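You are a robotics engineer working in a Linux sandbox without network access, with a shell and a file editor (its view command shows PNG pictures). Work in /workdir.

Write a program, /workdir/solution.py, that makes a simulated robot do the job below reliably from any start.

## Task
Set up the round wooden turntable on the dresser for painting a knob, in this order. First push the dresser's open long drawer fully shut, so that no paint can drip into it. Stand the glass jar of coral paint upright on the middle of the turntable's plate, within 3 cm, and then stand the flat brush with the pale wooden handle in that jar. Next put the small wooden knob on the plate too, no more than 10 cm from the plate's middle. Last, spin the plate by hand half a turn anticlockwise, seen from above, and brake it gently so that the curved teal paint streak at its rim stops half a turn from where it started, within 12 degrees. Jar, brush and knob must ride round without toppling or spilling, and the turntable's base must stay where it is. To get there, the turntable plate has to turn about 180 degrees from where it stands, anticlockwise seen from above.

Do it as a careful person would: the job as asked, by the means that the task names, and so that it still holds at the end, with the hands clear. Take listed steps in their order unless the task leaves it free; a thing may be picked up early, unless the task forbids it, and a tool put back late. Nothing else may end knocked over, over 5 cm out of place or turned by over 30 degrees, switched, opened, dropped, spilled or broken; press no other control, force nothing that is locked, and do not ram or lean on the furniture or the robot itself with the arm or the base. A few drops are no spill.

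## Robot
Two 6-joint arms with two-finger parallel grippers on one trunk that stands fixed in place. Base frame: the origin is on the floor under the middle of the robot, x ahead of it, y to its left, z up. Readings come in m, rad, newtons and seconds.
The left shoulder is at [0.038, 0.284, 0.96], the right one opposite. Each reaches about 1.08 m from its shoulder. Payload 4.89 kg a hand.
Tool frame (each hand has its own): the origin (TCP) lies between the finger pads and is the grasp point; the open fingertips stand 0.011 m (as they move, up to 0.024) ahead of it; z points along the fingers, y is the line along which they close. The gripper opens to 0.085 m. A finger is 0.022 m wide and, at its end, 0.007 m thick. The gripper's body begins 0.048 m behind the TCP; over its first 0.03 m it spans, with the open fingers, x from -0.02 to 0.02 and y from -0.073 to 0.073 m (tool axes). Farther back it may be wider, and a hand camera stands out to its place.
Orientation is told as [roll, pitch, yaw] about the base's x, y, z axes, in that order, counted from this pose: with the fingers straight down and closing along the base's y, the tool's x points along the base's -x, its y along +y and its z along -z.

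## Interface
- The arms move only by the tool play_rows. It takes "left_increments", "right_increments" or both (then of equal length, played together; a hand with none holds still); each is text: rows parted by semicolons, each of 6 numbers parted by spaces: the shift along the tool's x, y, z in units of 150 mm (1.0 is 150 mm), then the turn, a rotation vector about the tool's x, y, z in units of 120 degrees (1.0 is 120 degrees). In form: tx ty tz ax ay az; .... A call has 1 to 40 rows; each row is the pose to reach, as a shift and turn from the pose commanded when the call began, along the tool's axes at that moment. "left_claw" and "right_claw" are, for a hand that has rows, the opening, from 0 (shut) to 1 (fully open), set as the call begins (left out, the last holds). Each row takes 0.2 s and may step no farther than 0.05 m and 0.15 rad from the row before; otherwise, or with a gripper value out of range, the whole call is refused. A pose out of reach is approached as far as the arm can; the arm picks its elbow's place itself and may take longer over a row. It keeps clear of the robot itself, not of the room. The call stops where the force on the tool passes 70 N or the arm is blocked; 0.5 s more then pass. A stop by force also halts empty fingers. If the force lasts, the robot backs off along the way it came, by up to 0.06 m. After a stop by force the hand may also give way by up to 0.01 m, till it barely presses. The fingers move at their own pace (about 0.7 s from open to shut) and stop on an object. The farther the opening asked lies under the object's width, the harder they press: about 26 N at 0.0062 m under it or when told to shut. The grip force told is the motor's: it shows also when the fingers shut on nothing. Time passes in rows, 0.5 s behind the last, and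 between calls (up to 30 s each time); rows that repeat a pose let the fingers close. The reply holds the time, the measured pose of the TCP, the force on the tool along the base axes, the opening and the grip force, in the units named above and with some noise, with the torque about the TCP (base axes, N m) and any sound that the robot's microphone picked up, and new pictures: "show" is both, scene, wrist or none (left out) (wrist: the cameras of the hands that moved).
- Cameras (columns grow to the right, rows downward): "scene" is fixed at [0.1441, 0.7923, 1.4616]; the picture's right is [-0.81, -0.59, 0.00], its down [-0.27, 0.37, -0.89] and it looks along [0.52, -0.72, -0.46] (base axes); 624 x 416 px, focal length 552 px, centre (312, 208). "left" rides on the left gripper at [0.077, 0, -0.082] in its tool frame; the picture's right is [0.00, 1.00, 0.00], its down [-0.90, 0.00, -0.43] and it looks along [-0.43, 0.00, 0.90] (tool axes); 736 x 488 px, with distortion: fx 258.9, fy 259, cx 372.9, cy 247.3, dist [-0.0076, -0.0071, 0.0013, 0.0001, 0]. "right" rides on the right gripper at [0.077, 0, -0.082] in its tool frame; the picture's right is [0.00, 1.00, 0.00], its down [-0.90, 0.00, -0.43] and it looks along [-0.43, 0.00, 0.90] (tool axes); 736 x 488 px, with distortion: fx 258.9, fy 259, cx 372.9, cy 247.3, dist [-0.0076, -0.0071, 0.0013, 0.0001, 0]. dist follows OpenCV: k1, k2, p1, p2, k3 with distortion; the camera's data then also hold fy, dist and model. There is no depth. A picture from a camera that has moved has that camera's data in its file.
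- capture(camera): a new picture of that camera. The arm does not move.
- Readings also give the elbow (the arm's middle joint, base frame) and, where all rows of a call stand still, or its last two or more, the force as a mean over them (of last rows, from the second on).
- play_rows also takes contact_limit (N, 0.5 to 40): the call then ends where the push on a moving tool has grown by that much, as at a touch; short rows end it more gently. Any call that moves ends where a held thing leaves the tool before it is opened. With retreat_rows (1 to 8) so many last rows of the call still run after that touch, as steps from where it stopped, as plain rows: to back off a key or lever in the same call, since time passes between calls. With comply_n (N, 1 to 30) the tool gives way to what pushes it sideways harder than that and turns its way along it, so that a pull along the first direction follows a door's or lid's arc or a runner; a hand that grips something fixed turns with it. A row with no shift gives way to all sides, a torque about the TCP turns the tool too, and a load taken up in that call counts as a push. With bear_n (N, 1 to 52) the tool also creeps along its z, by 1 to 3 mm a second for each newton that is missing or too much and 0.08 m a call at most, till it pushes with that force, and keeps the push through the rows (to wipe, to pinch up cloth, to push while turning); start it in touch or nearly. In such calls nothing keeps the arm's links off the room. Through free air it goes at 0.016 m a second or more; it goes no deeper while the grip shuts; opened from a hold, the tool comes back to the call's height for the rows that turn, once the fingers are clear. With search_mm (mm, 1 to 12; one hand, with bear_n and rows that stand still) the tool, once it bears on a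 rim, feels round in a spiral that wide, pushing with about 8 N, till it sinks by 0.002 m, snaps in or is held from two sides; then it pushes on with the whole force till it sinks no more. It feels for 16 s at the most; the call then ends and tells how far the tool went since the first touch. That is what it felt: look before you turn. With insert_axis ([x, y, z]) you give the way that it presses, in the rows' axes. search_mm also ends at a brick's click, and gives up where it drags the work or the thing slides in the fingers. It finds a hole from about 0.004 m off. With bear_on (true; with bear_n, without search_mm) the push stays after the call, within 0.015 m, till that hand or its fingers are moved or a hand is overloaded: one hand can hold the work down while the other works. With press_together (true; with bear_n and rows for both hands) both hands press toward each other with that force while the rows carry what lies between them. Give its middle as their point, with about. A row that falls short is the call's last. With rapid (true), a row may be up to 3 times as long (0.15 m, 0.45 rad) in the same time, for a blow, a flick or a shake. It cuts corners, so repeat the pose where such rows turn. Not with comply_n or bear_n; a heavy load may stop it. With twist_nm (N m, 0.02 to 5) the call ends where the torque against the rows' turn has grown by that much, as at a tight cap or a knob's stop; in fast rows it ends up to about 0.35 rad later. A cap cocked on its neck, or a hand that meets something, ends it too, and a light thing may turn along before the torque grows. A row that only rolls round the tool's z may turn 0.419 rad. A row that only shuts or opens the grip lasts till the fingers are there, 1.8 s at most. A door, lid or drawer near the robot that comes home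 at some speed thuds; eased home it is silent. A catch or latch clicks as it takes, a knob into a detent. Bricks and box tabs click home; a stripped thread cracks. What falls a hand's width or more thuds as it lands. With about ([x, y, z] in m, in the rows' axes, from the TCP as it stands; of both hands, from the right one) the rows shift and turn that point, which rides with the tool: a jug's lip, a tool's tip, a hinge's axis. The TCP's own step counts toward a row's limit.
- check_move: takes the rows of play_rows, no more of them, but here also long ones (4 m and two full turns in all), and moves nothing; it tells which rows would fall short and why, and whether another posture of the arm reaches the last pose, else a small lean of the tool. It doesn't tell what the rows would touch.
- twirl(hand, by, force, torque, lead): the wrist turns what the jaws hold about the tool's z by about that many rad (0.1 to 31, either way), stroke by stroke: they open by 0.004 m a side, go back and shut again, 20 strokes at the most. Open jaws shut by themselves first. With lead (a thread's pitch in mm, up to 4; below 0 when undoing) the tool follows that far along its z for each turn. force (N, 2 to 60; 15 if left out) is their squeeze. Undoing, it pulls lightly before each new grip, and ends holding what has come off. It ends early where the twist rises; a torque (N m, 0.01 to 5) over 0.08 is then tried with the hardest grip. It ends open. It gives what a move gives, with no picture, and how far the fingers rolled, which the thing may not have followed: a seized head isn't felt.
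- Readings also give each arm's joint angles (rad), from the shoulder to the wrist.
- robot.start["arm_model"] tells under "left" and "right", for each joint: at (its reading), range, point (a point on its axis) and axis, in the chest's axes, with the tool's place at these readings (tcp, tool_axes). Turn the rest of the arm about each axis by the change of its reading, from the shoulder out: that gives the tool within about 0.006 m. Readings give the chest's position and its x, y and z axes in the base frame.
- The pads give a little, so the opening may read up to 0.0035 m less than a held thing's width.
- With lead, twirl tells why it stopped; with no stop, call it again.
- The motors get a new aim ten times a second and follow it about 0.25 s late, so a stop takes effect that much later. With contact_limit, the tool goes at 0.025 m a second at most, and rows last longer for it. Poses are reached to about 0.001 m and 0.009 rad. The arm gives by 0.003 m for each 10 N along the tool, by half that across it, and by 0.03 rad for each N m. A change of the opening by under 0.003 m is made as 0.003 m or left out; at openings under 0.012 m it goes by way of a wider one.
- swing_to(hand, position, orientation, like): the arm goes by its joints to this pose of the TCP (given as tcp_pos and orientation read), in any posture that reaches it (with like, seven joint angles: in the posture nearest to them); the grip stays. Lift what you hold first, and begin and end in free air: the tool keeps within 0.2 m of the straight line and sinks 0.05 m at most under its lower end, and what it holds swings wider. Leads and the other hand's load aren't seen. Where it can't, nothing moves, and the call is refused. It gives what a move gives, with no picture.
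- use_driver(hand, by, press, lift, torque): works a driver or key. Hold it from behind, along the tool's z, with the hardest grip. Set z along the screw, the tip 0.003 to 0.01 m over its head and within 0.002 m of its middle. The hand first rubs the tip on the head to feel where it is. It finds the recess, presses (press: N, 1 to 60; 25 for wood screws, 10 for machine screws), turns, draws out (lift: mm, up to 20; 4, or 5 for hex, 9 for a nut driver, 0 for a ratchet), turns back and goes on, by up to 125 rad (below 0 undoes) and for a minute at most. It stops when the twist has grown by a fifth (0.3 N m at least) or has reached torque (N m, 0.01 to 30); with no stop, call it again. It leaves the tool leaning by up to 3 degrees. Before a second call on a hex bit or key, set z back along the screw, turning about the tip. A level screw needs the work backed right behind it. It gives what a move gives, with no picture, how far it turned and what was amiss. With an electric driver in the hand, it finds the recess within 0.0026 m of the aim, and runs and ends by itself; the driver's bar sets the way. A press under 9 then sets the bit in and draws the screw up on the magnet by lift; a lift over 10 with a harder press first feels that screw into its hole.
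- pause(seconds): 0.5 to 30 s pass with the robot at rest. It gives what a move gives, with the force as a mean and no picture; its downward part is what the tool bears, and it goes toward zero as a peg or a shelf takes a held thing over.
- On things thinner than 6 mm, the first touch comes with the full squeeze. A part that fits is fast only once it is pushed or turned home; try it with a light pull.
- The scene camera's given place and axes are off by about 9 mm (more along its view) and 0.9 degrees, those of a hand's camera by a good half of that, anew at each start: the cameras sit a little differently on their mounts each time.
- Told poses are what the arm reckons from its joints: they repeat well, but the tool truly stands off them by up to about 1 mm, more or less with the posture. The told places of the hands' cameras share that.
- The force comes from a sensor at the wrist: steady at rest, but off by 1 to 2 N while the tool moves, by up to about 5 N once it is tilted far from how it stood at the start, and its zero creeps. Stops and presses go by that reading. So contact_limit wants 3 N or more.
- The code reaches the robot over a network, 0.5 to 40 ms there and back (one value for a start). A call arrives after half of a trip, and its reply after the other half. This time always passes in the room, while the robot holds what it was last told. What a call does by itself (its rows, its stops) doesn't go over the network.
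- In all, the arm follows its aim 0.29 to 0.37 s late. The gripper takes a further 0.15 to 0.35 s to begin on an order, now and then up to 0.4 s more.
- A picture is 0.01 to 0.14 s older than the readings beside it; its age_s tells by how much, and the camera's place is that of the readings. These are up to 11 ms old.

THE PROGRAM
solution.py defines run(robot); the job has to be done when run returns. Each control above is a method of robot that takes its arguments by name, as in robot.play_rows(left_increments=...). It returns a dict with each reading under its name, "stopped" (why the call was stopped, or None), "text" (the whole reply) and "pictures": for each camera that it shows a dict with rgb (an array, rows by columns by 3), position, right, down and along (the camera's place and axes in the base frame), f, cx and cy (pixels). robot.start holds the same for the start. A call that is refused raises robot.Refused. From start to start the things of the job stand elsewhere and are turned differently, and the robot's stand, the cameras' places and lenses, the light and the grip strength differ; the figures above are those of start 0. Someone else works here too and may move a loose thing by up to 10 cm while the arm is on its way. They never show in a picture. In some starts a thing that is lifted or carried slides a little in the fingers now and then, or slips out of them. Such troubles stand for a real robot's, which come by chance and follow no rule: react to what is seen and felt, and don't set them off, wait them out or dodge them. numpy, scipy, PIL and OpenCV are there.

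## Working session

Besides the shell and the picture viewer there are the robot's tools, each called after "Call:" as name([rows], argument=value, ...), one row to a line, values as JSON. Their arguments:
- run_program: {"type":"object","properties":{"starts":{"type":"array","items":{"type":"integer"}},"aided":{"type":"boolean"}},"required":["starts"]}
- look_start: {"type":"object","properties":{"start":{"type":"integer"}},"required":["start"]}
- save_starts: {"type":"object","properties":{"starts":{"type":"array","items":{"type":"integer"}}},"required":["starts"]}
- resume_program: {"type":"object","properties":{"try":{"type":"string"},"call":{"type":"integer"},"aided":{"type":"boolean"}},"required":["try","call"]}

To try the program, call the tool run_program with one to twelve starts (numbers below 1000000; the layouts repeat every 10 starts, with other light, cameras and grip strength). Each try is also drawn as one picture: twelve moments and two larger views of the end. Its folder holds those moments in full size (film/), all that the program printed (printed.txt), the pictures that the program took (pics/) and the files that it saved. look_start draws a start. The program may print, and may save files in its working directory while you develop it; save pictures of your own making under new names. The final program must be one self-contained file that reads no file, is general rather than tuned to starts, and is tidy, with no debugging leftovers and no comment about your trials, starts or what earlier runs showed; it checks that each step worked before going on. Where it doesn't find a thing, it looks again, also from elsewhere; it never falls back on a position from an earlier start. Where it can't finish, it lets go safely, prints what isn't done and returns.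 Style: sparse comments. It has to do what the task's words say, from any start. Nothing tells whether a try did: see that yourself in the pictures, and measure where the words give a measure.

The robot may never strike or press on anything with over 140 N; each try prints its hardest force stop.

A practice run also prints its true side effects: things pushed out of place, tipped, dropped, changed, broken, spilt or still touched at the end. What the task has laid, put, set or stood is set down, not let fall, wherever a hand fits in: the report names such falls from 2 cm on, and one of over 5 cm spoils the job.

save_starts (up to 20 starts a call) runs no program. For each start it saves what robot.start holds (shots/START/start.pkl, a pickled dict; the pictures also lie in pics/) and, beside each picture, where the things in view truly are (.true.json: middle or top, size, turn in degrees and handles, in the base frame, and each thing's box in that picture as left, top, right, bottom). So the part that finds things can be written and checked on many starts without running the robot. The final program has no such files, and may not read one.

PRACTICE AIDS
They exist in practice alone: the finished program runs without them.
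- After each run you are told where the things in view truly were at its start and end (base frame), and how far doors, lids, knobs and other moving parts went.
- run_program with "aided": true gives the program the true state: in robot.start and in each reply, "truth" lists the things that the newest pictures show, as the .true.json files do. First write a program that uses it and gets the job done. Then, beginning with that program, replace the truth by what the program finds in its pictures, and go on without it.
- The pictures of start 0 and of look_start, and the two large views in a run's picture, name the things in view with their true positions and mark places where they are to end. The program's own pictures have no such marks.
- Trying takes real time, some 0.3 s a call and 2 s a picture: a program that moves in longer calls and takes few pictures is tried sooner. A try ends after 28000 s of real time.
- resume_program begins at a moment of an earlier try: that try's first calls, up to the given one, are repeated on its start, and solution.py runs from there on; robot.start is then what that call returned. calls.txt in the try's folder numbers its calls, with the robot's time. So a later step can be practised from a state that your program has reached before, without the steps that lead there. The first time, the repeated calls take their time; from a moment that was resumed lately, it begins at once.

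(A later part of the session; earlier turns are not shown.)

View /workdir/runs/017_start135/film.png

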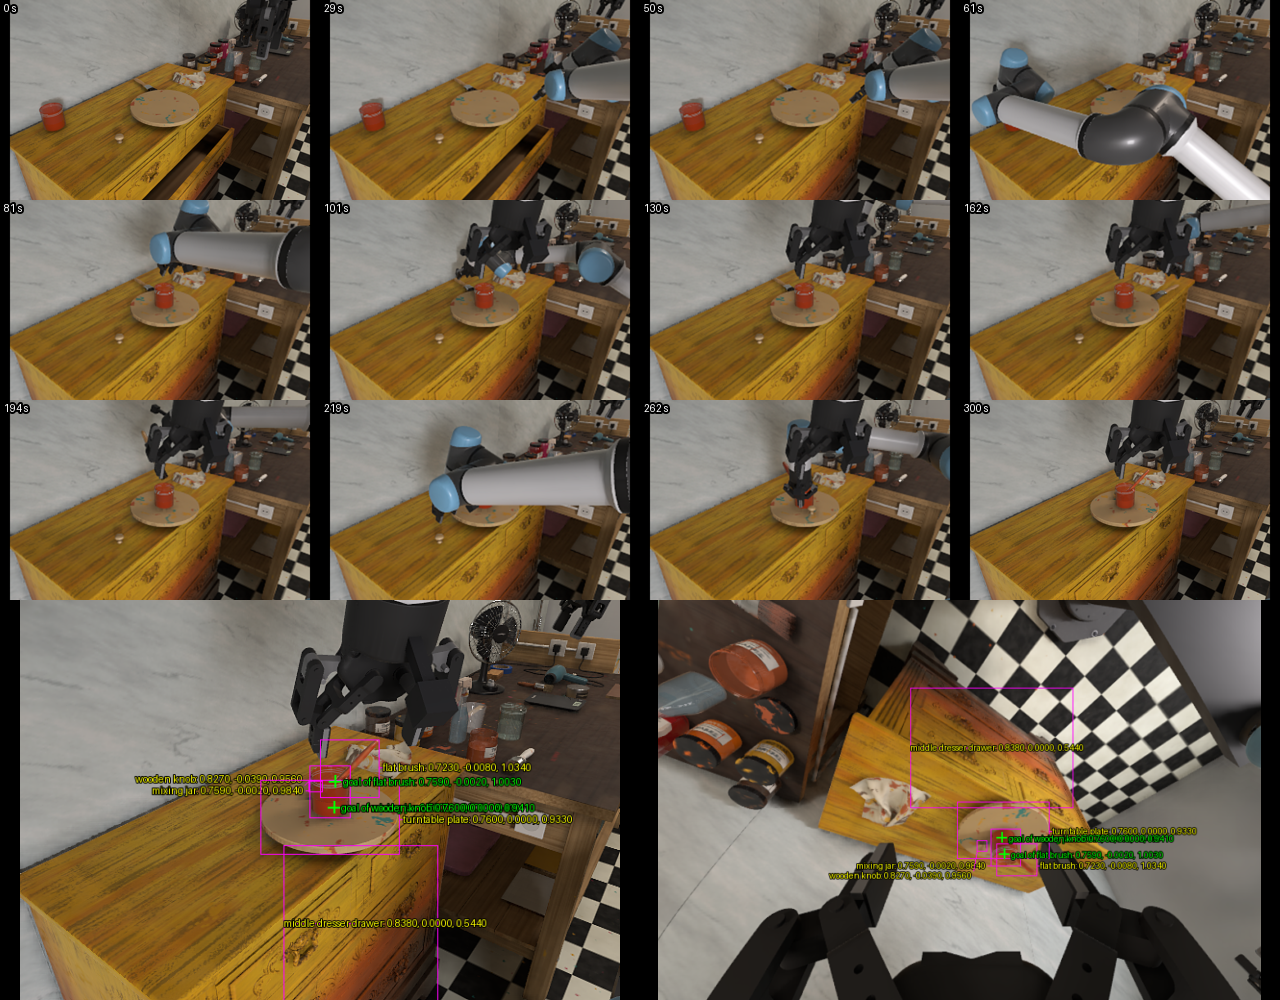

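```bash
cd /workdir; cp solution.py solution_final_017.py; grep -n -i "left the tool\|thud\|stopp" runs/017_start135/calls.txt | head -20; ls runs/017_start135; sed -n 1230,1831p solution.py
```

```text
calls.txt
film
film.png
pics
printed.txt
solution.py
        things = {name: apply(T, POINTS[name]) for name, T in self.places.items()}
        things["plate"] = PLATE[0][0] + self.plate
        return [points for name, points in things.items() if name not in without]

    def support(self, name, place):
        """Names of the solids on which a thing rests."""
        if spot_under(name, place)[2] > self.plate[2] - 0.008:
            return ("plate",)
        return ("top", "plate") if name == "brush" and place[2, 3] > self.top.z + 0.014 else ("top",)

    def note(self, name, found):
        """Keep the pose at which a thing was found, or forget its place; returns whether it was found."""
        self.places.pop(name, None)
        if found is not None:
            self.places[name] = found
        return found is not None

    def fit(self, name, rough, views, attitudes=None):
        """Pose of a thing near a rough one, or None. The knob keeps its attitude unless others are given."""
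        covers = self.covers(name, *self.support(name, rough))
        if name == "jar":
            return fit_jar(rough, views, self.covers(name, "brush", "plate"))
        if name == "knob":
            same = [(bearing(rough[:3, 2]), math.acos(np.clip(rough[2, 2], -1, 1)))]
            return fit_knob([spot_under(name, rough)], views, covers, attitudes or same)
        if is_standing_brush(name, rough):
            return find_brush_in_jar(views, self.places["jar"][:3, 3], covers)
        return fit_brush(rough, views, covers, self.plate)

    def confirm(self, name, views):
        return self.note(name, self.fit(name, self.places[name], views))

    def rough_places(self, name, views):
        """Poses at which a thing seems to be, on the top or on the plate."""
        grid = self.top.grid(0.003)
        apart, on_plate = grid.distance(self.plate), self.covers(name, "plate")
        on_top = (self.top.inset(grid.xy) > 0.008) & (apart > PLATE_RADIUS - 0.02)
        cluttered = cKDTree(self.clutter[:, :2]).query(grid.xy, distance_upper_bound=0.02)[0] < 0.018
        levels = [(0.4, self.top.z, on_top & ~cluttered, self.covers(name))]
        if name == "brush":
            levels.append((0.55, self.top.z, on_top & cluttered, self.covers(name)))
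            levels.append((0.4, self.top.z + PLATE_RISE / 2, np.abs(apart - PLATE_RADIUS) < BRUSH_HALF, on_plate))
        if name != "knob":
            levels.append((0.4, self.plate[2], apart < PLATE_RADIUS, on_plate))
        if name == "brush" and self.in_place("jar"):
            yield leaning_brush(self.places["jar"][:3, 3], 0, deg(30))
        spot = {"jar": spot_jar, "brush": spot_brush, "knob": spot_knob}[name]
        finds = [(*spot(views, grid, *level), least) for least, *level in levels]
        for rough, score, least in sorted(finds, key=lambda find: -find[1]):
            if score > least:
                yield rough
        if name == "knob":
            yield from (pose(p=spot) for spot in knob_spots_on_plate(views, self.plate, on_plate))

    def locate(self, name, views, attitudes=KNOB_ATTITUDES):
        fits = (self.fit(name, rough, views, attitudes) for rough in self.rough_places(name, views))
        return self.note(name, next((T for T in fits if T is not None), None))

    def on_plate(self, name):
        return name in self.places and self.support(name, self.places[name]) == ("plate",)

    def in_place(self, name):
        if not self.on_plate(name):
            return False
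        T = self.places[name]
        if name == "brush":
            return is_standing_brush(name, T)
        off = np.linalg.norm(T[:2, 3] - self.plate[:2])
        return off < 0.024 if name == "jar" else off < 0.094 and T[2, 2] > 0.9

    def spun(self, T, angle):
        return pose(p=self.plate) @ pose(turn(Z, angle)) @ pose(p=-self.plate) @ T

    def spun_places(self, angle):
        return {name: self.spun(T, angle) for name, T in self.places.items()}

    def solids(self, *without, places=None):
        frame, depth, side = self.top.frame, self.top.depth, self.top.width / 2
        solids = {
            "top": box(frame, (0, -side, -0.04), (depth, side, 0)),
            "front": box(frame, (0.012, -side, -1), (depth, side, -0.04)),
            "wall": box(frame, (depth, -3, -1), (depth + 1, 3, 2)),
            "side table": box(frame, (-0.3, -3, -1), (depth, -side - 0.01, 0.1)),
            "stand": box(np.eye(4), (-1, -0.6, 0), (0.17, 0.6, 0.8)),
            "plate": post(self.plate - Z * PLATE_THICK, PLATE_RADIUS, PLATE_THICK),
            "base": post(self.plate - Z * PLATE_RISE, 0.11, PLATE_RISE - PLATE_THICK),
        }
        if self.drawer is not None:
            solids["drawer"] = box(frame, (self.drawer[0] - 0.035, -side, -1), (0, side, self.drawer[1]))
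        if len(self.clutter):
            solids["clutter"] = beads(self.clutter)
        for name, T in (places or self.places).items():
            solids[name] = post(T[:3, 3], JAR_RADIUS, JAR_HEIGHT) if name == "jar" else beads(carried(T, BALLS[name]))
        return {name: solid for name, solid in solids.items() if name not in without}

    def clearances(self, name, places):
        """For each of the places, how far a thing's core there is from the top's edges and from each solid."""
        body = np.vstack([apply(T, BALLS[name][:, :3]) for T in places])
        distances = [f(body) for f in (self.top.inset, *self.solids(name, "top", "front").values())]
        return np.reshape(distances, (len(distances), len(places), -1)).min(2).T

    def free_places(self, name, places, margin):
        return [T for T in places if self.clearances(name, [T]).min() > margin]

    def outward(self, name, place):
        """The level direction that leads a thing away from the plate's rim."""
        return heading(bearing(min(apply(place, BALLS[name][:, :3]) - self.plate, key=np.linalg.norm)))


class Job:
    def __init__(self, robot):
        readings, self.mounts = dict(robot.start), {name: np.eye(4) for name in HANDS}
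        self.hands = [Hand(name, robot, readings, self.mounts) for name in HANDS]
        self.scene, self.tried = Scene(), []

    # ---- getting about

    def other(self, hand):
        return self.hands[hand is self.hands[0]]

    def solids(self, hand, *without, places=None, parked=True):
        """What this hand has to keep clear of; the other hand counts as parked or as where it is."""
        other = self.other(hand)
        body = other.body(other.home if parked else other.aim)
        return {**self.scene.solids(*without, places=places), "other": beads(body + (0, 0, 0, 0.025))}

    def try_travel(self, hand, goal, opening=0.085):
        if max(gap(hand.aim, goal)) < 0.003 and opening == hand.opening:
            return True
        way = Planner(hand, self.solids(hand, parked=False), max(opening, hand.opening)).route(hand.aim, goal)
        if way is not None:
            hand.move(*way, opening=opening)
        return way is not None

    def travel(self, hand, goal, opening=0.085):
        if not self.try_travel(hand, goal, opening):
            raise Trouble(f"the {hand.name} arm finds no free way")

    def clear_for(self, hand):
        """Get the other hand out of the way."""
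        other = self.other(hand)
        if not self.try_travel(other, other.home):
            self.travel(hand, hand.home)
            self.travel(other, other.home)

    # ---- looking

    def survey(self):
        """Calibrate the hand cameras and find the dresser and what is on it."""
        views = []
        for poses in (SURVEY, SECOND_SURVEY + SURVEY, SURVEY):
            for p in poses:
                move_together(self.hands, [survey_pose(h, *p) for h in self.hands])
                views += [h.look() for h in self.hands]
            move_together(self.hands, [h.home for h in self.hands])
            z = calibrate(views[-2 * len(poses):], self.mounts)
            if z and self.scene.make_out(views[-2 * len(poses):], z):
                return
        raise Trouble("the dresser with its open drawer and the things on it can't be made out")

    def watch(self, hands, point, distances=(0.36, 0.44, 0.52), askew=lambda sight: 0):
        """A picture of point by one of the given idle hands; askew rates the direction in which it looks."""
        options = []
        for hand, swing, tilt, distance in itertools.product(hands, range(-90, 91, 15), (20, 5), distances):
            T = tool(point, hand.toward(point) + deg(swing - 25 * hand.side), deg(tilt))
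            sight = T[:3, :3] @ CAMERA[:3, 2]
            cost = askew(sight) + abs(swing) / 120 + (20 - tilt) / 40 + 3 * distance
            options.append((cost, hand, shifted(T, -T[:3, :3] @ CAMERA[:3, 3] - distance * sight)))
        planners = {hand: Planner(hand, self.solids(hand, parked=False), 0.085) for hand in hands}
        for _, hand, T in sorted(options, key=lambda o: o[0]):
            if planners[hand].room(T) > 0.04 and self.try_travel(hand, T):
                break
        return hand.look()

    def inspect(self):
        """Pictures of the turntable from both sides."""
        return [self.watch([hand], self.scene.plate + Z * 0.04) for hand in self.hands]

    def tour(self):
        """Look from ever more places; yields all the pictures so far."""
        views = self.inspect()
        yield views
        for p in SURVEY[1:4] + SECOND_SURVEY:
            views += [hand.look() for hand in self.hands if self.try_travel(hand, survey_pose(hand, *p))]
            yield views

    def examine_knob(self):
        """Tell from close pictures whether the knob is there and how it stands or lies."""
        scene, views = self.scene, []
        head = spot_under("knob", scene.places["knob"]) + Z * 0.02
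        solids = scene.solids("knob", "top", "front", "base", *scene.support("knob", scene.places["knob"])).values()

        def askew(sight):
            room = min(solid(head + np.linspace(0.025, -0.2, 16)[:, None] * sight).min() for solid in solids)
            return 2 * ramp(room, 0.025, 0) + sum(2 * ramp(unit(head - v.eye) @ sight, 0.7, 1) for v in views)

        for _ in range(3):
            views.append(self.watch(self.hands, head, (0.22, 0.28, 0.36), askew))
        return scene.note("knob", scene.fit("knob", scene.places["knob"], views, KNOB_ATTITUDES))

    def search(self, name):
        for views in self.tour():
            if self.scene.locate(name, views) and (name != "knob" or self.examine_knob()):
                return
        raise Trouble(f"the {name} is nowhere to be seen")

    def review(self):
        """Check the turntable, and jar and brush where they have been set on it."""
        scene, views = self.scene, self.inspect()
        plate = find_plate(views, scene.top)
        if plate is not None and np.linalg.norm(plate - scene.plate) > 0.008:
            scene.plate = plate
        for name in ("jar", "brush"):
            if scene.on_plate(name) and not scene.confirm(name, views):
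                break

    # ---- planning how to move a thing

    def handy_brush_places(self):
        """Places on the top where the brush lies free and one of the hands can grip it with ease."""
        scene, found = self.scene, []
        planners = [Planner(hand, self.solids(hand, "brush"), 0.047) for hand in self.hands]
        spots = scene.top.grid(0.03).points(scene.top.z + BRUSH_THICK / 2).reshape(-1, 3)
        places = [pose(turn(Z, deg(yaw)), spot) for spot in spots for yaw in range(0, 360, 20)]
        for T in scene.free_places("brush", places, 0.023):
            room = grip_room(planners, [next(brush_grips(T))])
            if room > 0.012:
                found.append((np.dot(gap(scene.places["brush"], T), (2, 0.3)) + tightness(room), T))
        return found

    def targets(self, name):
        """Functions that list places for a gripped thing: first those of the job, then such on the top
        from which a new grip can be taken."""
        scene = self.scene
        if name == "brush":
            balanced = lambda place, grip: abs((inverse(place) @ grip.pose)[0, 3] + 0.03) < 0.035
            jar = scene.places["jar"][:3, 3]
            yield lambda hand, place, grip: brush_places(hand, jar) if balanced(place, grip) else []
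            handy = self.handy_brush_places()
            yield lambda *_: handy
            return

        def on_plate(hand):
            near = bearing(hand.arm.base - scene.plate)
            ring = [(abs(a) / 120, scene.plate + 0.078 * heading(near + deg(a))) for a in range(-120, 121, 30)]
            return ring if name == "knob" else [(0, scene.plate)]

        yield lambda hand, place, grip: round_places(name, hand, place, grip, on_plate(hand))
        places = [pose(p=p) for p in scene.top.grid(0.05).points(scene.top.z).reshape(-1, 3)]
        free = [T[:3, 3] for T in scene.free_places(name, places, 0.07)]
        spots = [(0, p) for p in sorted(free, key=lambda p: np.linalg.norm(p - scene.plate + 0.1 * X))[:6]]
        yield lambda hand, place, grip: round_places(name, hand, place, grip, spots)
        if name == "knob":
            tilt = KNOB_TIPPED if scene.places[name][2, 2] > 0 else deg(92)
            yield lambda hand, place, grip: [(cost + 2 * (1 + T[0, 2]), T) for cost, T in
                                             round_places(name, hand, place, grip, spots, tilt)]

    def onward(self, name, place, hand, grip, targets, limit=math.inf):
        """The cheapest plan for the thing once it is gripped, or None where each costs more than limit."""
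        scene, solids, held = self.scene, self.solids(hand, name), inverse(place) @ grip.pose
        empty = Planner(hand, solids, grip.opening)
        loaded = Planner(hand, solids, grip.width, carried(inverse(held), BALLS[name]))
        options, first, under = [], hand.arm.solve(grip.pose, hand.arm.rest), scene.support(name, place)
        for extra, goal in targets(hand, place, grip):
            last = hand.reach(goal @ held) if grip.cost + extra < limit else None
            if last is not None:
                room = empty.room(goal @ held, scene.support(name, goal), last)
                options.append((grip.cost + extra + tightness(room) + 0.15 * np.abs(last - first).max(), goal))
        for cost, goal in sorted((o for o in options if o[0] < limit), key=lambda o: o[0])[:8]:
            at, down = goal @ held, [T @ held for T in descent(name, goal)]
            if is_standing_brush(name, goal):
                legs, away = None, [at @ pose(p=(0, 0, -0.05)), shifted(at @ pose(p=(0, 0, -0.1)), Z * 0.03)]
            else:
                legs = next((p for p in level_paths(grip.pose, at) if loaded.clears(sum(p, []), under)), None)
                away = approach(grip._replace(pose=at))[1::-1]
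            if legs is None and name != "jar":
                ups = lifts(grip.pose, scene.outward(name, place))
                lift = next((p for p in ups if loaded.clears([grip.pose, *p], under, 0)), None)
                way = lift and loaded.route(lift[-1], down[0])
< truncated lines 286-302 >
...ts = lambda G: sum(np.all(np.less(gap(G, T), (0.012, 0.25))) for T in self.tried)
        grips = [(hand, grip._replace(cost=grip.cost + 0.4 * repeats(grip.pose)))
                 for hand in self.hands for grip in GRIPS[name](hand, self.scene.places[name])]
        best = None
        for hand, grip in sorted(grips, key=lambda g: g[1].cost):
            limit = best.cost - 0.1 if best else math.inf
            if grip.cost < limit and hand.reach(grip.pose) is not None:
                best = self.complete(name, hand, grip, targets, limit) or best
        return best

    def plan_nudge(self):
        """A hand and its path for pushing the brush to where it is easier to grip, or None."""
        scene, options = self.scene, []
        planners = [Planner(hand, self.solids(hand, "brush"), 0.047) for hand in self.hands]
        for contact, way, slide in brush_pushes(scene.places["brush"]):
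            now, *later = scene.clearances("brush", slide)
            if np.all(later > np.minimum(now - 0.002, 0.01)):
                room = grip_room(planners, list(brush_grips(slide[-1]))[::4])
                options.append((0.05 * np.linalg.norm(way) - min(room, 0.02), contact, way))
        fingers = [(hand, Planner(hand, self.solids(hand), 0), Planner(hand, self.solids(hand, "brush"), 0))
                   for hand in self.hands]
        for (_, contact, way), tilt, swing, (hand, coming, pushing) in itertools.product(
                sorted(options, key=lambda o: o[0]), (10, 25, 40), (*SWINGS, -110, 110), fingers):
            R = tool(contact, hand.toward(contact) + deg(swing), deg(tilt))[:3, :3]
            behind = contact - 0.022 * unit(way) - tip_ahead(0) * R[:, 2]
            first = pose(R, [*behind[:2], scene.top.z + 0.003 + finger_drop(R, 0)])
            last = shifted(first, way + 0.01 * unit(way))
            path = [first @ pose(p=-0.06 * Z), first, last, shifted(last @ pose(p=-0.06 * Z), -0.01 * unit(way))]
            if coming.line(path[1::-1], ("top",), 0.003) >= 0.003 and pushing.line(path[1:], ("top",), 0.003) >= 0.003:
                return hand, path
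        return None

    # ---- moving a thing

    def nudge_brush(self, hand, path):
        over, first, last, away = path
        self.clear_for(hand)
        self.travel(hand, over, 0)
        del self.scene.places["brush"]
        if hand.feel(first, force=5, step=0.004):
            away = over
        else:
            hand.feel(last, force=6, step=0.004)
        hand.move(away, step=0.015)

    def recheck(self, name, plan, targets):
        """Look at the thing: the plan made to fit its place, or None where it has moved or gone."""
        before = self.scene.places[name]
        if not self.scene.confirm(name, [plan.hand.look()]):
            return None
        now = self.scene.places[name]
        shift, turned = gap(before, now)
        if shift > 0.012 or turned > 0.3:
            return None
        return self.complete(name, plan.hand, plan.grip._replace(pose=now @ inverse(before) @ plan.grip.pose), targets)

    def pick(self, name, plan, targets):
        """Grip the thing; returns the plan as corrected by looking, or None where that failed."""
        hand, far = plan.hand, approach(plan.grip)[0]
        self.clear_for(hand)
        self.travel(hand, far, plan.grip.opening)
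        plan = self.recheck(name, plan, targets)
        if plan is None:
            return None
        hand.move(approach(plan.grip)[1], step=0.025)
        plan = self.recheck(name, plan, targets)
        if plan is not None and self.close_on(name, plan):
            return plan
        hand.move(far, step=0.025)
        return None

    def close_on(self, name, plan):
        hand, grip = plan.hand, plan.grip
        near = approach(grip)[1]
        hand.move(near, step=0.02)
        touched = hand.feel(grip.pose, force=5, step=0.004)
        place = self.scene.places.pop(name)
        if not touched or gap(hand.aim, grip.pose)[0] < 0.004:
            if touched:
                hand.move(shifted(hand.aim, Z * 0.003))
            if max(0.002, grip.width - 0.007) < hand.set_fingers(0) < grip.width + 0.007:
                hand.holds, hand.grip = name, inverse(place) @ hand.aim
                return True
            hand.set_fingers(grip.opening)
        hand.move(near, step=0.015)
        return False

    def brush_has_swung(self, hand):
        """Look at the held brush from the side, and note how it now sits in the fingers."""
        scene, expected, closing = self.scene, hand.aim @ inverse(hand.grip), unit(hand.aim[:3, 1] * (1, 1, 0))
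        askew = lambda sight: 2 - 3 * abs(sight @ closing)
        view = self.watch([self.other(hand)], apply(expected, 0.03 * X), askew=askew)
        self.clear_for(hand)
        seen = find_brush_in_hand(hand.aim, hand.grip, [view], hand.covers() + scene.covers("plate"))
        if seen is None or gap(*(T @ pose(p=BRUSH_HALF * X) for T in (seen, expected)))[0] < 0.01:
            return False
        hand.grip = inverse(seen) @ hand.aim
        return True

    def lower(self, plan):
        """Bring the held thing down till it touches; back up again where that comes too early."""
        hand = plan.hand
        at, (over, *down) = plan.place @ hand.grip, [T @ hand.grip for T in descent(hand.holds, plan.place)]
        hand.move(over, step=0.02)
        if not hand.feel(*down, step=0.005):
            hand.feel(shifted(at, -Z * 0.02))
        if hand.aim[2, 3] - at[2, 3] > 0.04:
            hand.move(over, step=0.01)
            return False
        return True

    def put(self, plan, targets):
        """Carry the held thing to its place, set it down by touch and let go."""
        hand, name = plan.hand, plan.hand.holds
        for _ in range(4):
            for leg in plan.legs:
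                hand.move(*leg, step=0.018, ease=True)
            if not (is_standing_brush(name, plan.place) and self.brush_has_swung(hand)) and self.lower(plan):
                self.scene.places[name], hand.holds = plan.place, None
                hand.set_fingers(plan.grip.opening)
                hand.move(*plan.away, step=0.02, ease=True)
                return
            plan = self.onward(name, hand.aim @ inverse(hand.grip), hand, plan.grip._replace(pose=hand.aim), targets)
            if plan is None:
                break
        raise Trouble(f"the {name} doesn't go to its place")

    def let_go(self, hand):
        """Lower what the hand may still hold until it rests on something, open the fingers and lift them off."""
        name, hand.holds, width = hand.holds, None, float(hand.read("opening"))
        if name is None:
            return
        if width > 0.002:
            hand.feel(shifted(hand.aim, Z * (self.scene.top.z - hand.aim[2, 3])), step=0.005)
        hand.set_fingers(min(width + 0.022, 0.085))
        hand.move(shifted(hand.aim, Z * 0.05), step=0.015)

    def fetch(self, name):
        """One attempt at getting a thing to its place, or nearer to that."""
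        for targets in self.targets(name):
            plan = self.plan(name, targets)
            if plan is not None:
                break
        nudge = name == "brush" and (plan is None or plan.cost > 4.2) and self.plan_nudge()
        if nudge:
            return self.nudge_brush(*nudge)
        if plan is None:
            raise Trouble(f"the {name} is out of reach")
        self.tried.append(plan.grip.pose)
        plan = self.pick(name, plan, targets)
        if plan is not None:
            self.put(plan, targets)
            if name == "knob":
                self.examine_knob()
            if "plate" in self.scene.support(name, plan.place):
                self.review()

    def arrange(self, *names):
        """Get these things to their places, in this order."""
        for _ in range(16):
            missing = [name for name in THINGS if name not in self.scene.places]
            astray = [name for name in names if not self.scene.in_place(name)]
            if missing:
                self.search(missing[0])
            elif not astray:
                return
            else:
                try:
                    self.fetch(astray[0])
                except Trouble as trouble:
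                    print(f"Trying again: {trouble}.")
                    self.scene.places.pop(astray[0], None)
                    for hand in self.hands:
                        self.let_go(hand)
        raise Trouble(f"the {(astray or missing)[0]} can't be got to its place")

    # ---- the drawer

    def at_drawer(self, x, y, yaw, first_tilt):
        """Tool pose with the shut fingertips at x and y in the top's frame, level with the drawer's front."""
        front, height = self.scene.drawer
        tilt = np.interp(x, (front - 0.04, 0), (first_tilt, deg(38)))
        return self.scene.top.frame @ tool((x, y, height - 0.05), yaw, tilt) @ pose(p=(0, 0, -tip_ahead(0)))

    def plan_push(self):
        options = []
        for hand, y, yaw, tilt in itertools.product(self.hands, (0.02, 0.08, -0.06), (0, 25, -25), (38, 30, 22, 16)):
            way = (y * hand.side, -deg(yaw) * hand.side, deg(tilt))
            before = self.at_drawer(self.scene.drawer[0] - 0.07, *way)
            path = [shifted(before, Z * 0.45), before, *(self.at_drawer(x, *way) for x in (-0.07, -0.035, 0, 0.02))]
            room = Planner(hand, self.solids(hand, "drawer"), 0).line(path, ("front",))
            cost = tightness(room - 0.005) + abs(y) + abs(yaw) / 100 + (38 - tilt) / 50 + 0.2 * (min(y, yaw) < 0)
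            options.append((cost, hand, way, path[0], before))
        best = min(options, key=lambda o: o[0])
        if best[0] == math.inf:
            raise Trouble("the drawer is out of reach")
        return best[1:]

    def push_drawer(self):
        """Push the drawer in, the last part in small steps; returns whether it came up against its stop."""
        hand, way, above, before = self.plan_push()
        tip = lambda x: self.at_drawer(x, *way)
        reached = lambda: apply(inverse(self.scene.top.frame) @ hand.tcp, [0, 0, tip_ahead(0)])[0]
        self.travel(hand, above, 0)
        hand.move(before)
        stopped = hand.play([tip(x) for x in np.arange(0.004, self.scene.drawer[0] - 0.07, -0.007)[::-1]])
        lag, home = 0.004 - reached(), False
        for x in np.arange(0.007, 0.07, 0.003):
            if stopped or home:
                break
            stopped = hand.play([tip(x)])
            home = x - reached() > lag + 0.004
        home = home and reached() > -0.003
        hand.move(tip(min(reached(), 0) - 0.03), before, step=0.02)
        hand.move(above, opening=0.085)
        return home

    def shut_drawer(self):
        for _ in range(3):
            if self.push_drawer() and find_drawer([hand.look() for hand in self.hands], self.scene.top) is None:
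                self.scene.drawer = None
                return
        raise Trouble("the drawer doesn't shut")

    # ---- the spin

    def stroke(self, angle):
        """Lead the plate round by a fingertip that rides on it, easing in and out."""
        scene, angles, options = self.scene, np.linspace(0, angle, int(abs(angle) / 0.25) + 2), []
        for hand in self.hands:
            planners = [Planner(hand, self.solids(hand, places=scene.spun_places(a)), 0) for a in angles]
            for swing, tilt in itertools.product(range(-90, 91, 15), (10, 20)):
                a = bearing(hand.arm.base - scene.plate) - angle / 2 + deg(swing)
                T = tool(scene.plate + 0.125 * heading(a), a + math.pi, deg(tilt)) @ pose(p=(0, 0, -tip_ahead(0)))
                room = min(p.room(scene.spun(T, b), ("plate",)) for p, b in zip(planners, angles))
                options.append((tightness(room - 0.005) + abs(swing) / 150 + tilt / 50, hand, T))
        cost, hand, T = min(options, key=lambda o: o[0])
        if cost == math.inf:
            if abs(angle) < deg(30):
                raise Trouble("no finger can reach the plate")
            return self.stroke(angle / 2)
        self.clear_for(hand)
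        self.travel(hand, shifted(T @ pose(p=(0, 0, -0.05)), Z * 0.02), 0)
        hand.move(shifted(T, Z * 0.014), step=0.02)
        if not hand.feel(shifted(T, -Z * 0.008)):
            raise Trouble("the finger doesn't meet the plate")
        start = hand.aim
        hand.play([start] * 3, bear_n=6)
        s = np.linspace(0, 1, int(np.clip(abs(angle) * 16, 6, 38)) + 1)[1:]
        hand.play([scene.spun(start, angle * v) for v in [*(s * s * (3 - 2 * s)), 1, 1]], bear_n=6)
        scene.places = scene.spun_places(angle)
        hand.move(shifted(hand.aim, Z * 0.015), step=0.005)
        hand.move(shifted(hand.aim @ pose(p=(0, 0, -0.05)), Z * 0.01), step=0.02)
        return angle

    def angle_turned(self):
        """How far the paint streak has gone round since the start."""
        scene = self.scene
        for views in self.tour():
            turned = turned_since(scene.marks, paint_marks(views, scene.plate, scene.covers("plate")))
            if turned is not None:
                return wrap(turned - deg(120)) + deg(120)
        raise Trouble("the paint streak can't be made out")

    def spin_plate(self):
        turned = self.angle_turned()
        for _ in range(6):
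            expected = turned + self.stroke(math.pi - turned)
            turned = self.angle_turned()
            self.scene.places = self.scene.spun_places(turned - expected)
            if abs(turned - math.pi) < deg(5):
                return
        raise Trouble("the streak doesn't stop half a turn on")

    def check_load(self):
        self.examine_knob()
        self.review()
        for name in THINGS:
            if not self.scene.in_place(name):
                self.search(name)
            if not self.scene.in_place(name):
                raise Trouble(f"the {name} hasn't kept its place")

    def withdraw(self, refused):
        """Set down whatever is still held and take both hands away."""
        for hand in self.hands * 2 if self.scene.plate is not None else []:
            with contextlib.suppress(Trouble, refused):
                self.let_go(hand)
                self.travel(hand, hand.home)


def run(robot):
    job = Job(robot)
    steps = [("look over the dresser", job.survey),
             ("shut the drawer", job.shut_drawer),
             ("stand the jar on the plate", lambda: job.arrange("jar")),
             ("stand the brush in the jar", lambda: job.arrange("jar", "brush")),
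             ("put the knob on the plate", lambda: job.arrange("jar", "brush", "knob")),
             ("spin the plate half a turn", job.spin_plate),
             ("see that jar, brush and knob still stand", job.check_load)]
    try:
        while steps:
            steps[0][1]()
            print("Done:", steps.pop(0)[0])
    except (Trouble, robot.Refused) as trouble:
        print(f"Stopped: {trouble}. Not done: {'; '.join(name for name, _ in steps)}.")
    job.withdraw(robot.Refused)
```

```bash
cd /workdir && cmp solution.py runs/017_start135/solution.py && echo same && grep -n "open(\|pickle\|truth\|DEBUG\|import os" solution.py; grep -n "#" solution.py; cat runs/017_start135/printed.txt; grep -c . runs/017_start135/calls.txt; sed -n 60,100p runs/017_start135/calls.txt | cut -c1-170
```

```text
same
25:# ---------------------------------------------------------------- geometry
107:# ---------------------------------------------------------------- arm model
174:# ---------------------------------------------------------------- cameras
376:# ---------------------------------------------------------------- finding things
395:# Convex parts with their colours. Jar and knob have their origin at the foot, the brush in its
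396:# middle with x toward the bristles.
407:# The knob stands, stands on its head or lies on its side: yaw and tilt of its axis.
705:    # The ferrule mirrors its surroundings, so its colour proves nothing.
811:# ---------------------------------------------------------------- keeping clear
842:# Bodies as rows of x, y, z and radius.
939:# ---------------------------------------------------------------- hands
1057:# ---------------------------------------------------------------- ways to grip and to set down
1059:# cost: how unwelcome the choice is; width: what the shut fingers should read; rise: the offset from
1060:# which the open fingers come in.
1062:# legs lead from the grip to a pose over the place where the thing is set; away leads off from there.
1064:# Degrees by which the fingers may lean, and by which they may turn from the arm's own heading.
1196:# ---------------------------------------------------------------- the job
1198:# Poses of the left hand for looking over the dresser: place, yaw, tilt and roll. The right one mirrors them.
1345:    # ---- getting about
1375:    # ---- looking
1446:    # ---- planning how to move a thing
1557:    # ---- moving a thing
1701:    # ---- the drawer
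1749:    # ---- the spin
Done: look over the dresser
Done: shut the drawer
Done: stand the jar on the plate
Trying again: the brush slipped out of the fingers.
Done: stand the brush in the jar
Done: put the knob on the plate
Done: spin the plate half a turn
Done: see that jar, brush and knob still stand
156
60 109.9 s play_rows
61 111.5 s play_rows
62 114.4 s play_rows
63 114.4 s capture
64 118.7 s play_rows
65 118.7 s capture
66 130.2 s play_rows
67 134.1 s play_rows
68 134.1 s capture
69 136.0 s play_rows
70 136.0 s capture
71 137.3 s play_rows
72 140.2 s play_rows
73 142.4 s play_rows
74 143.9 s play_rows
75 152.6 s play_rows
76 154.2 s play_rows
77 155.1 s play_rows
78 156.2 s play_rows
79 158.6 s play_rows
80 159.9 s play_rows
81 162.4 s play_rows
82 165.3 s play_rows
83 165.3 s capture
84 167.9 s play_rows
85 167.9 s capture
86 168.9 s play_rows
87 171.4 s play_rows
88 172.9 s play_rows
89 174.4 s play_rows
90 183.1 s play_rows
91 187.3 s play_rows
92 190.8 s play_rows
93 190.8 s capture
94 194.2 s play_rows
95 195.2 s play_rows
96 200.2 s play_rows
97 202.8 s play_rows
98 204.1 s play_rows
99 206.8 s play_rows
100 209.1 s play_rows
```

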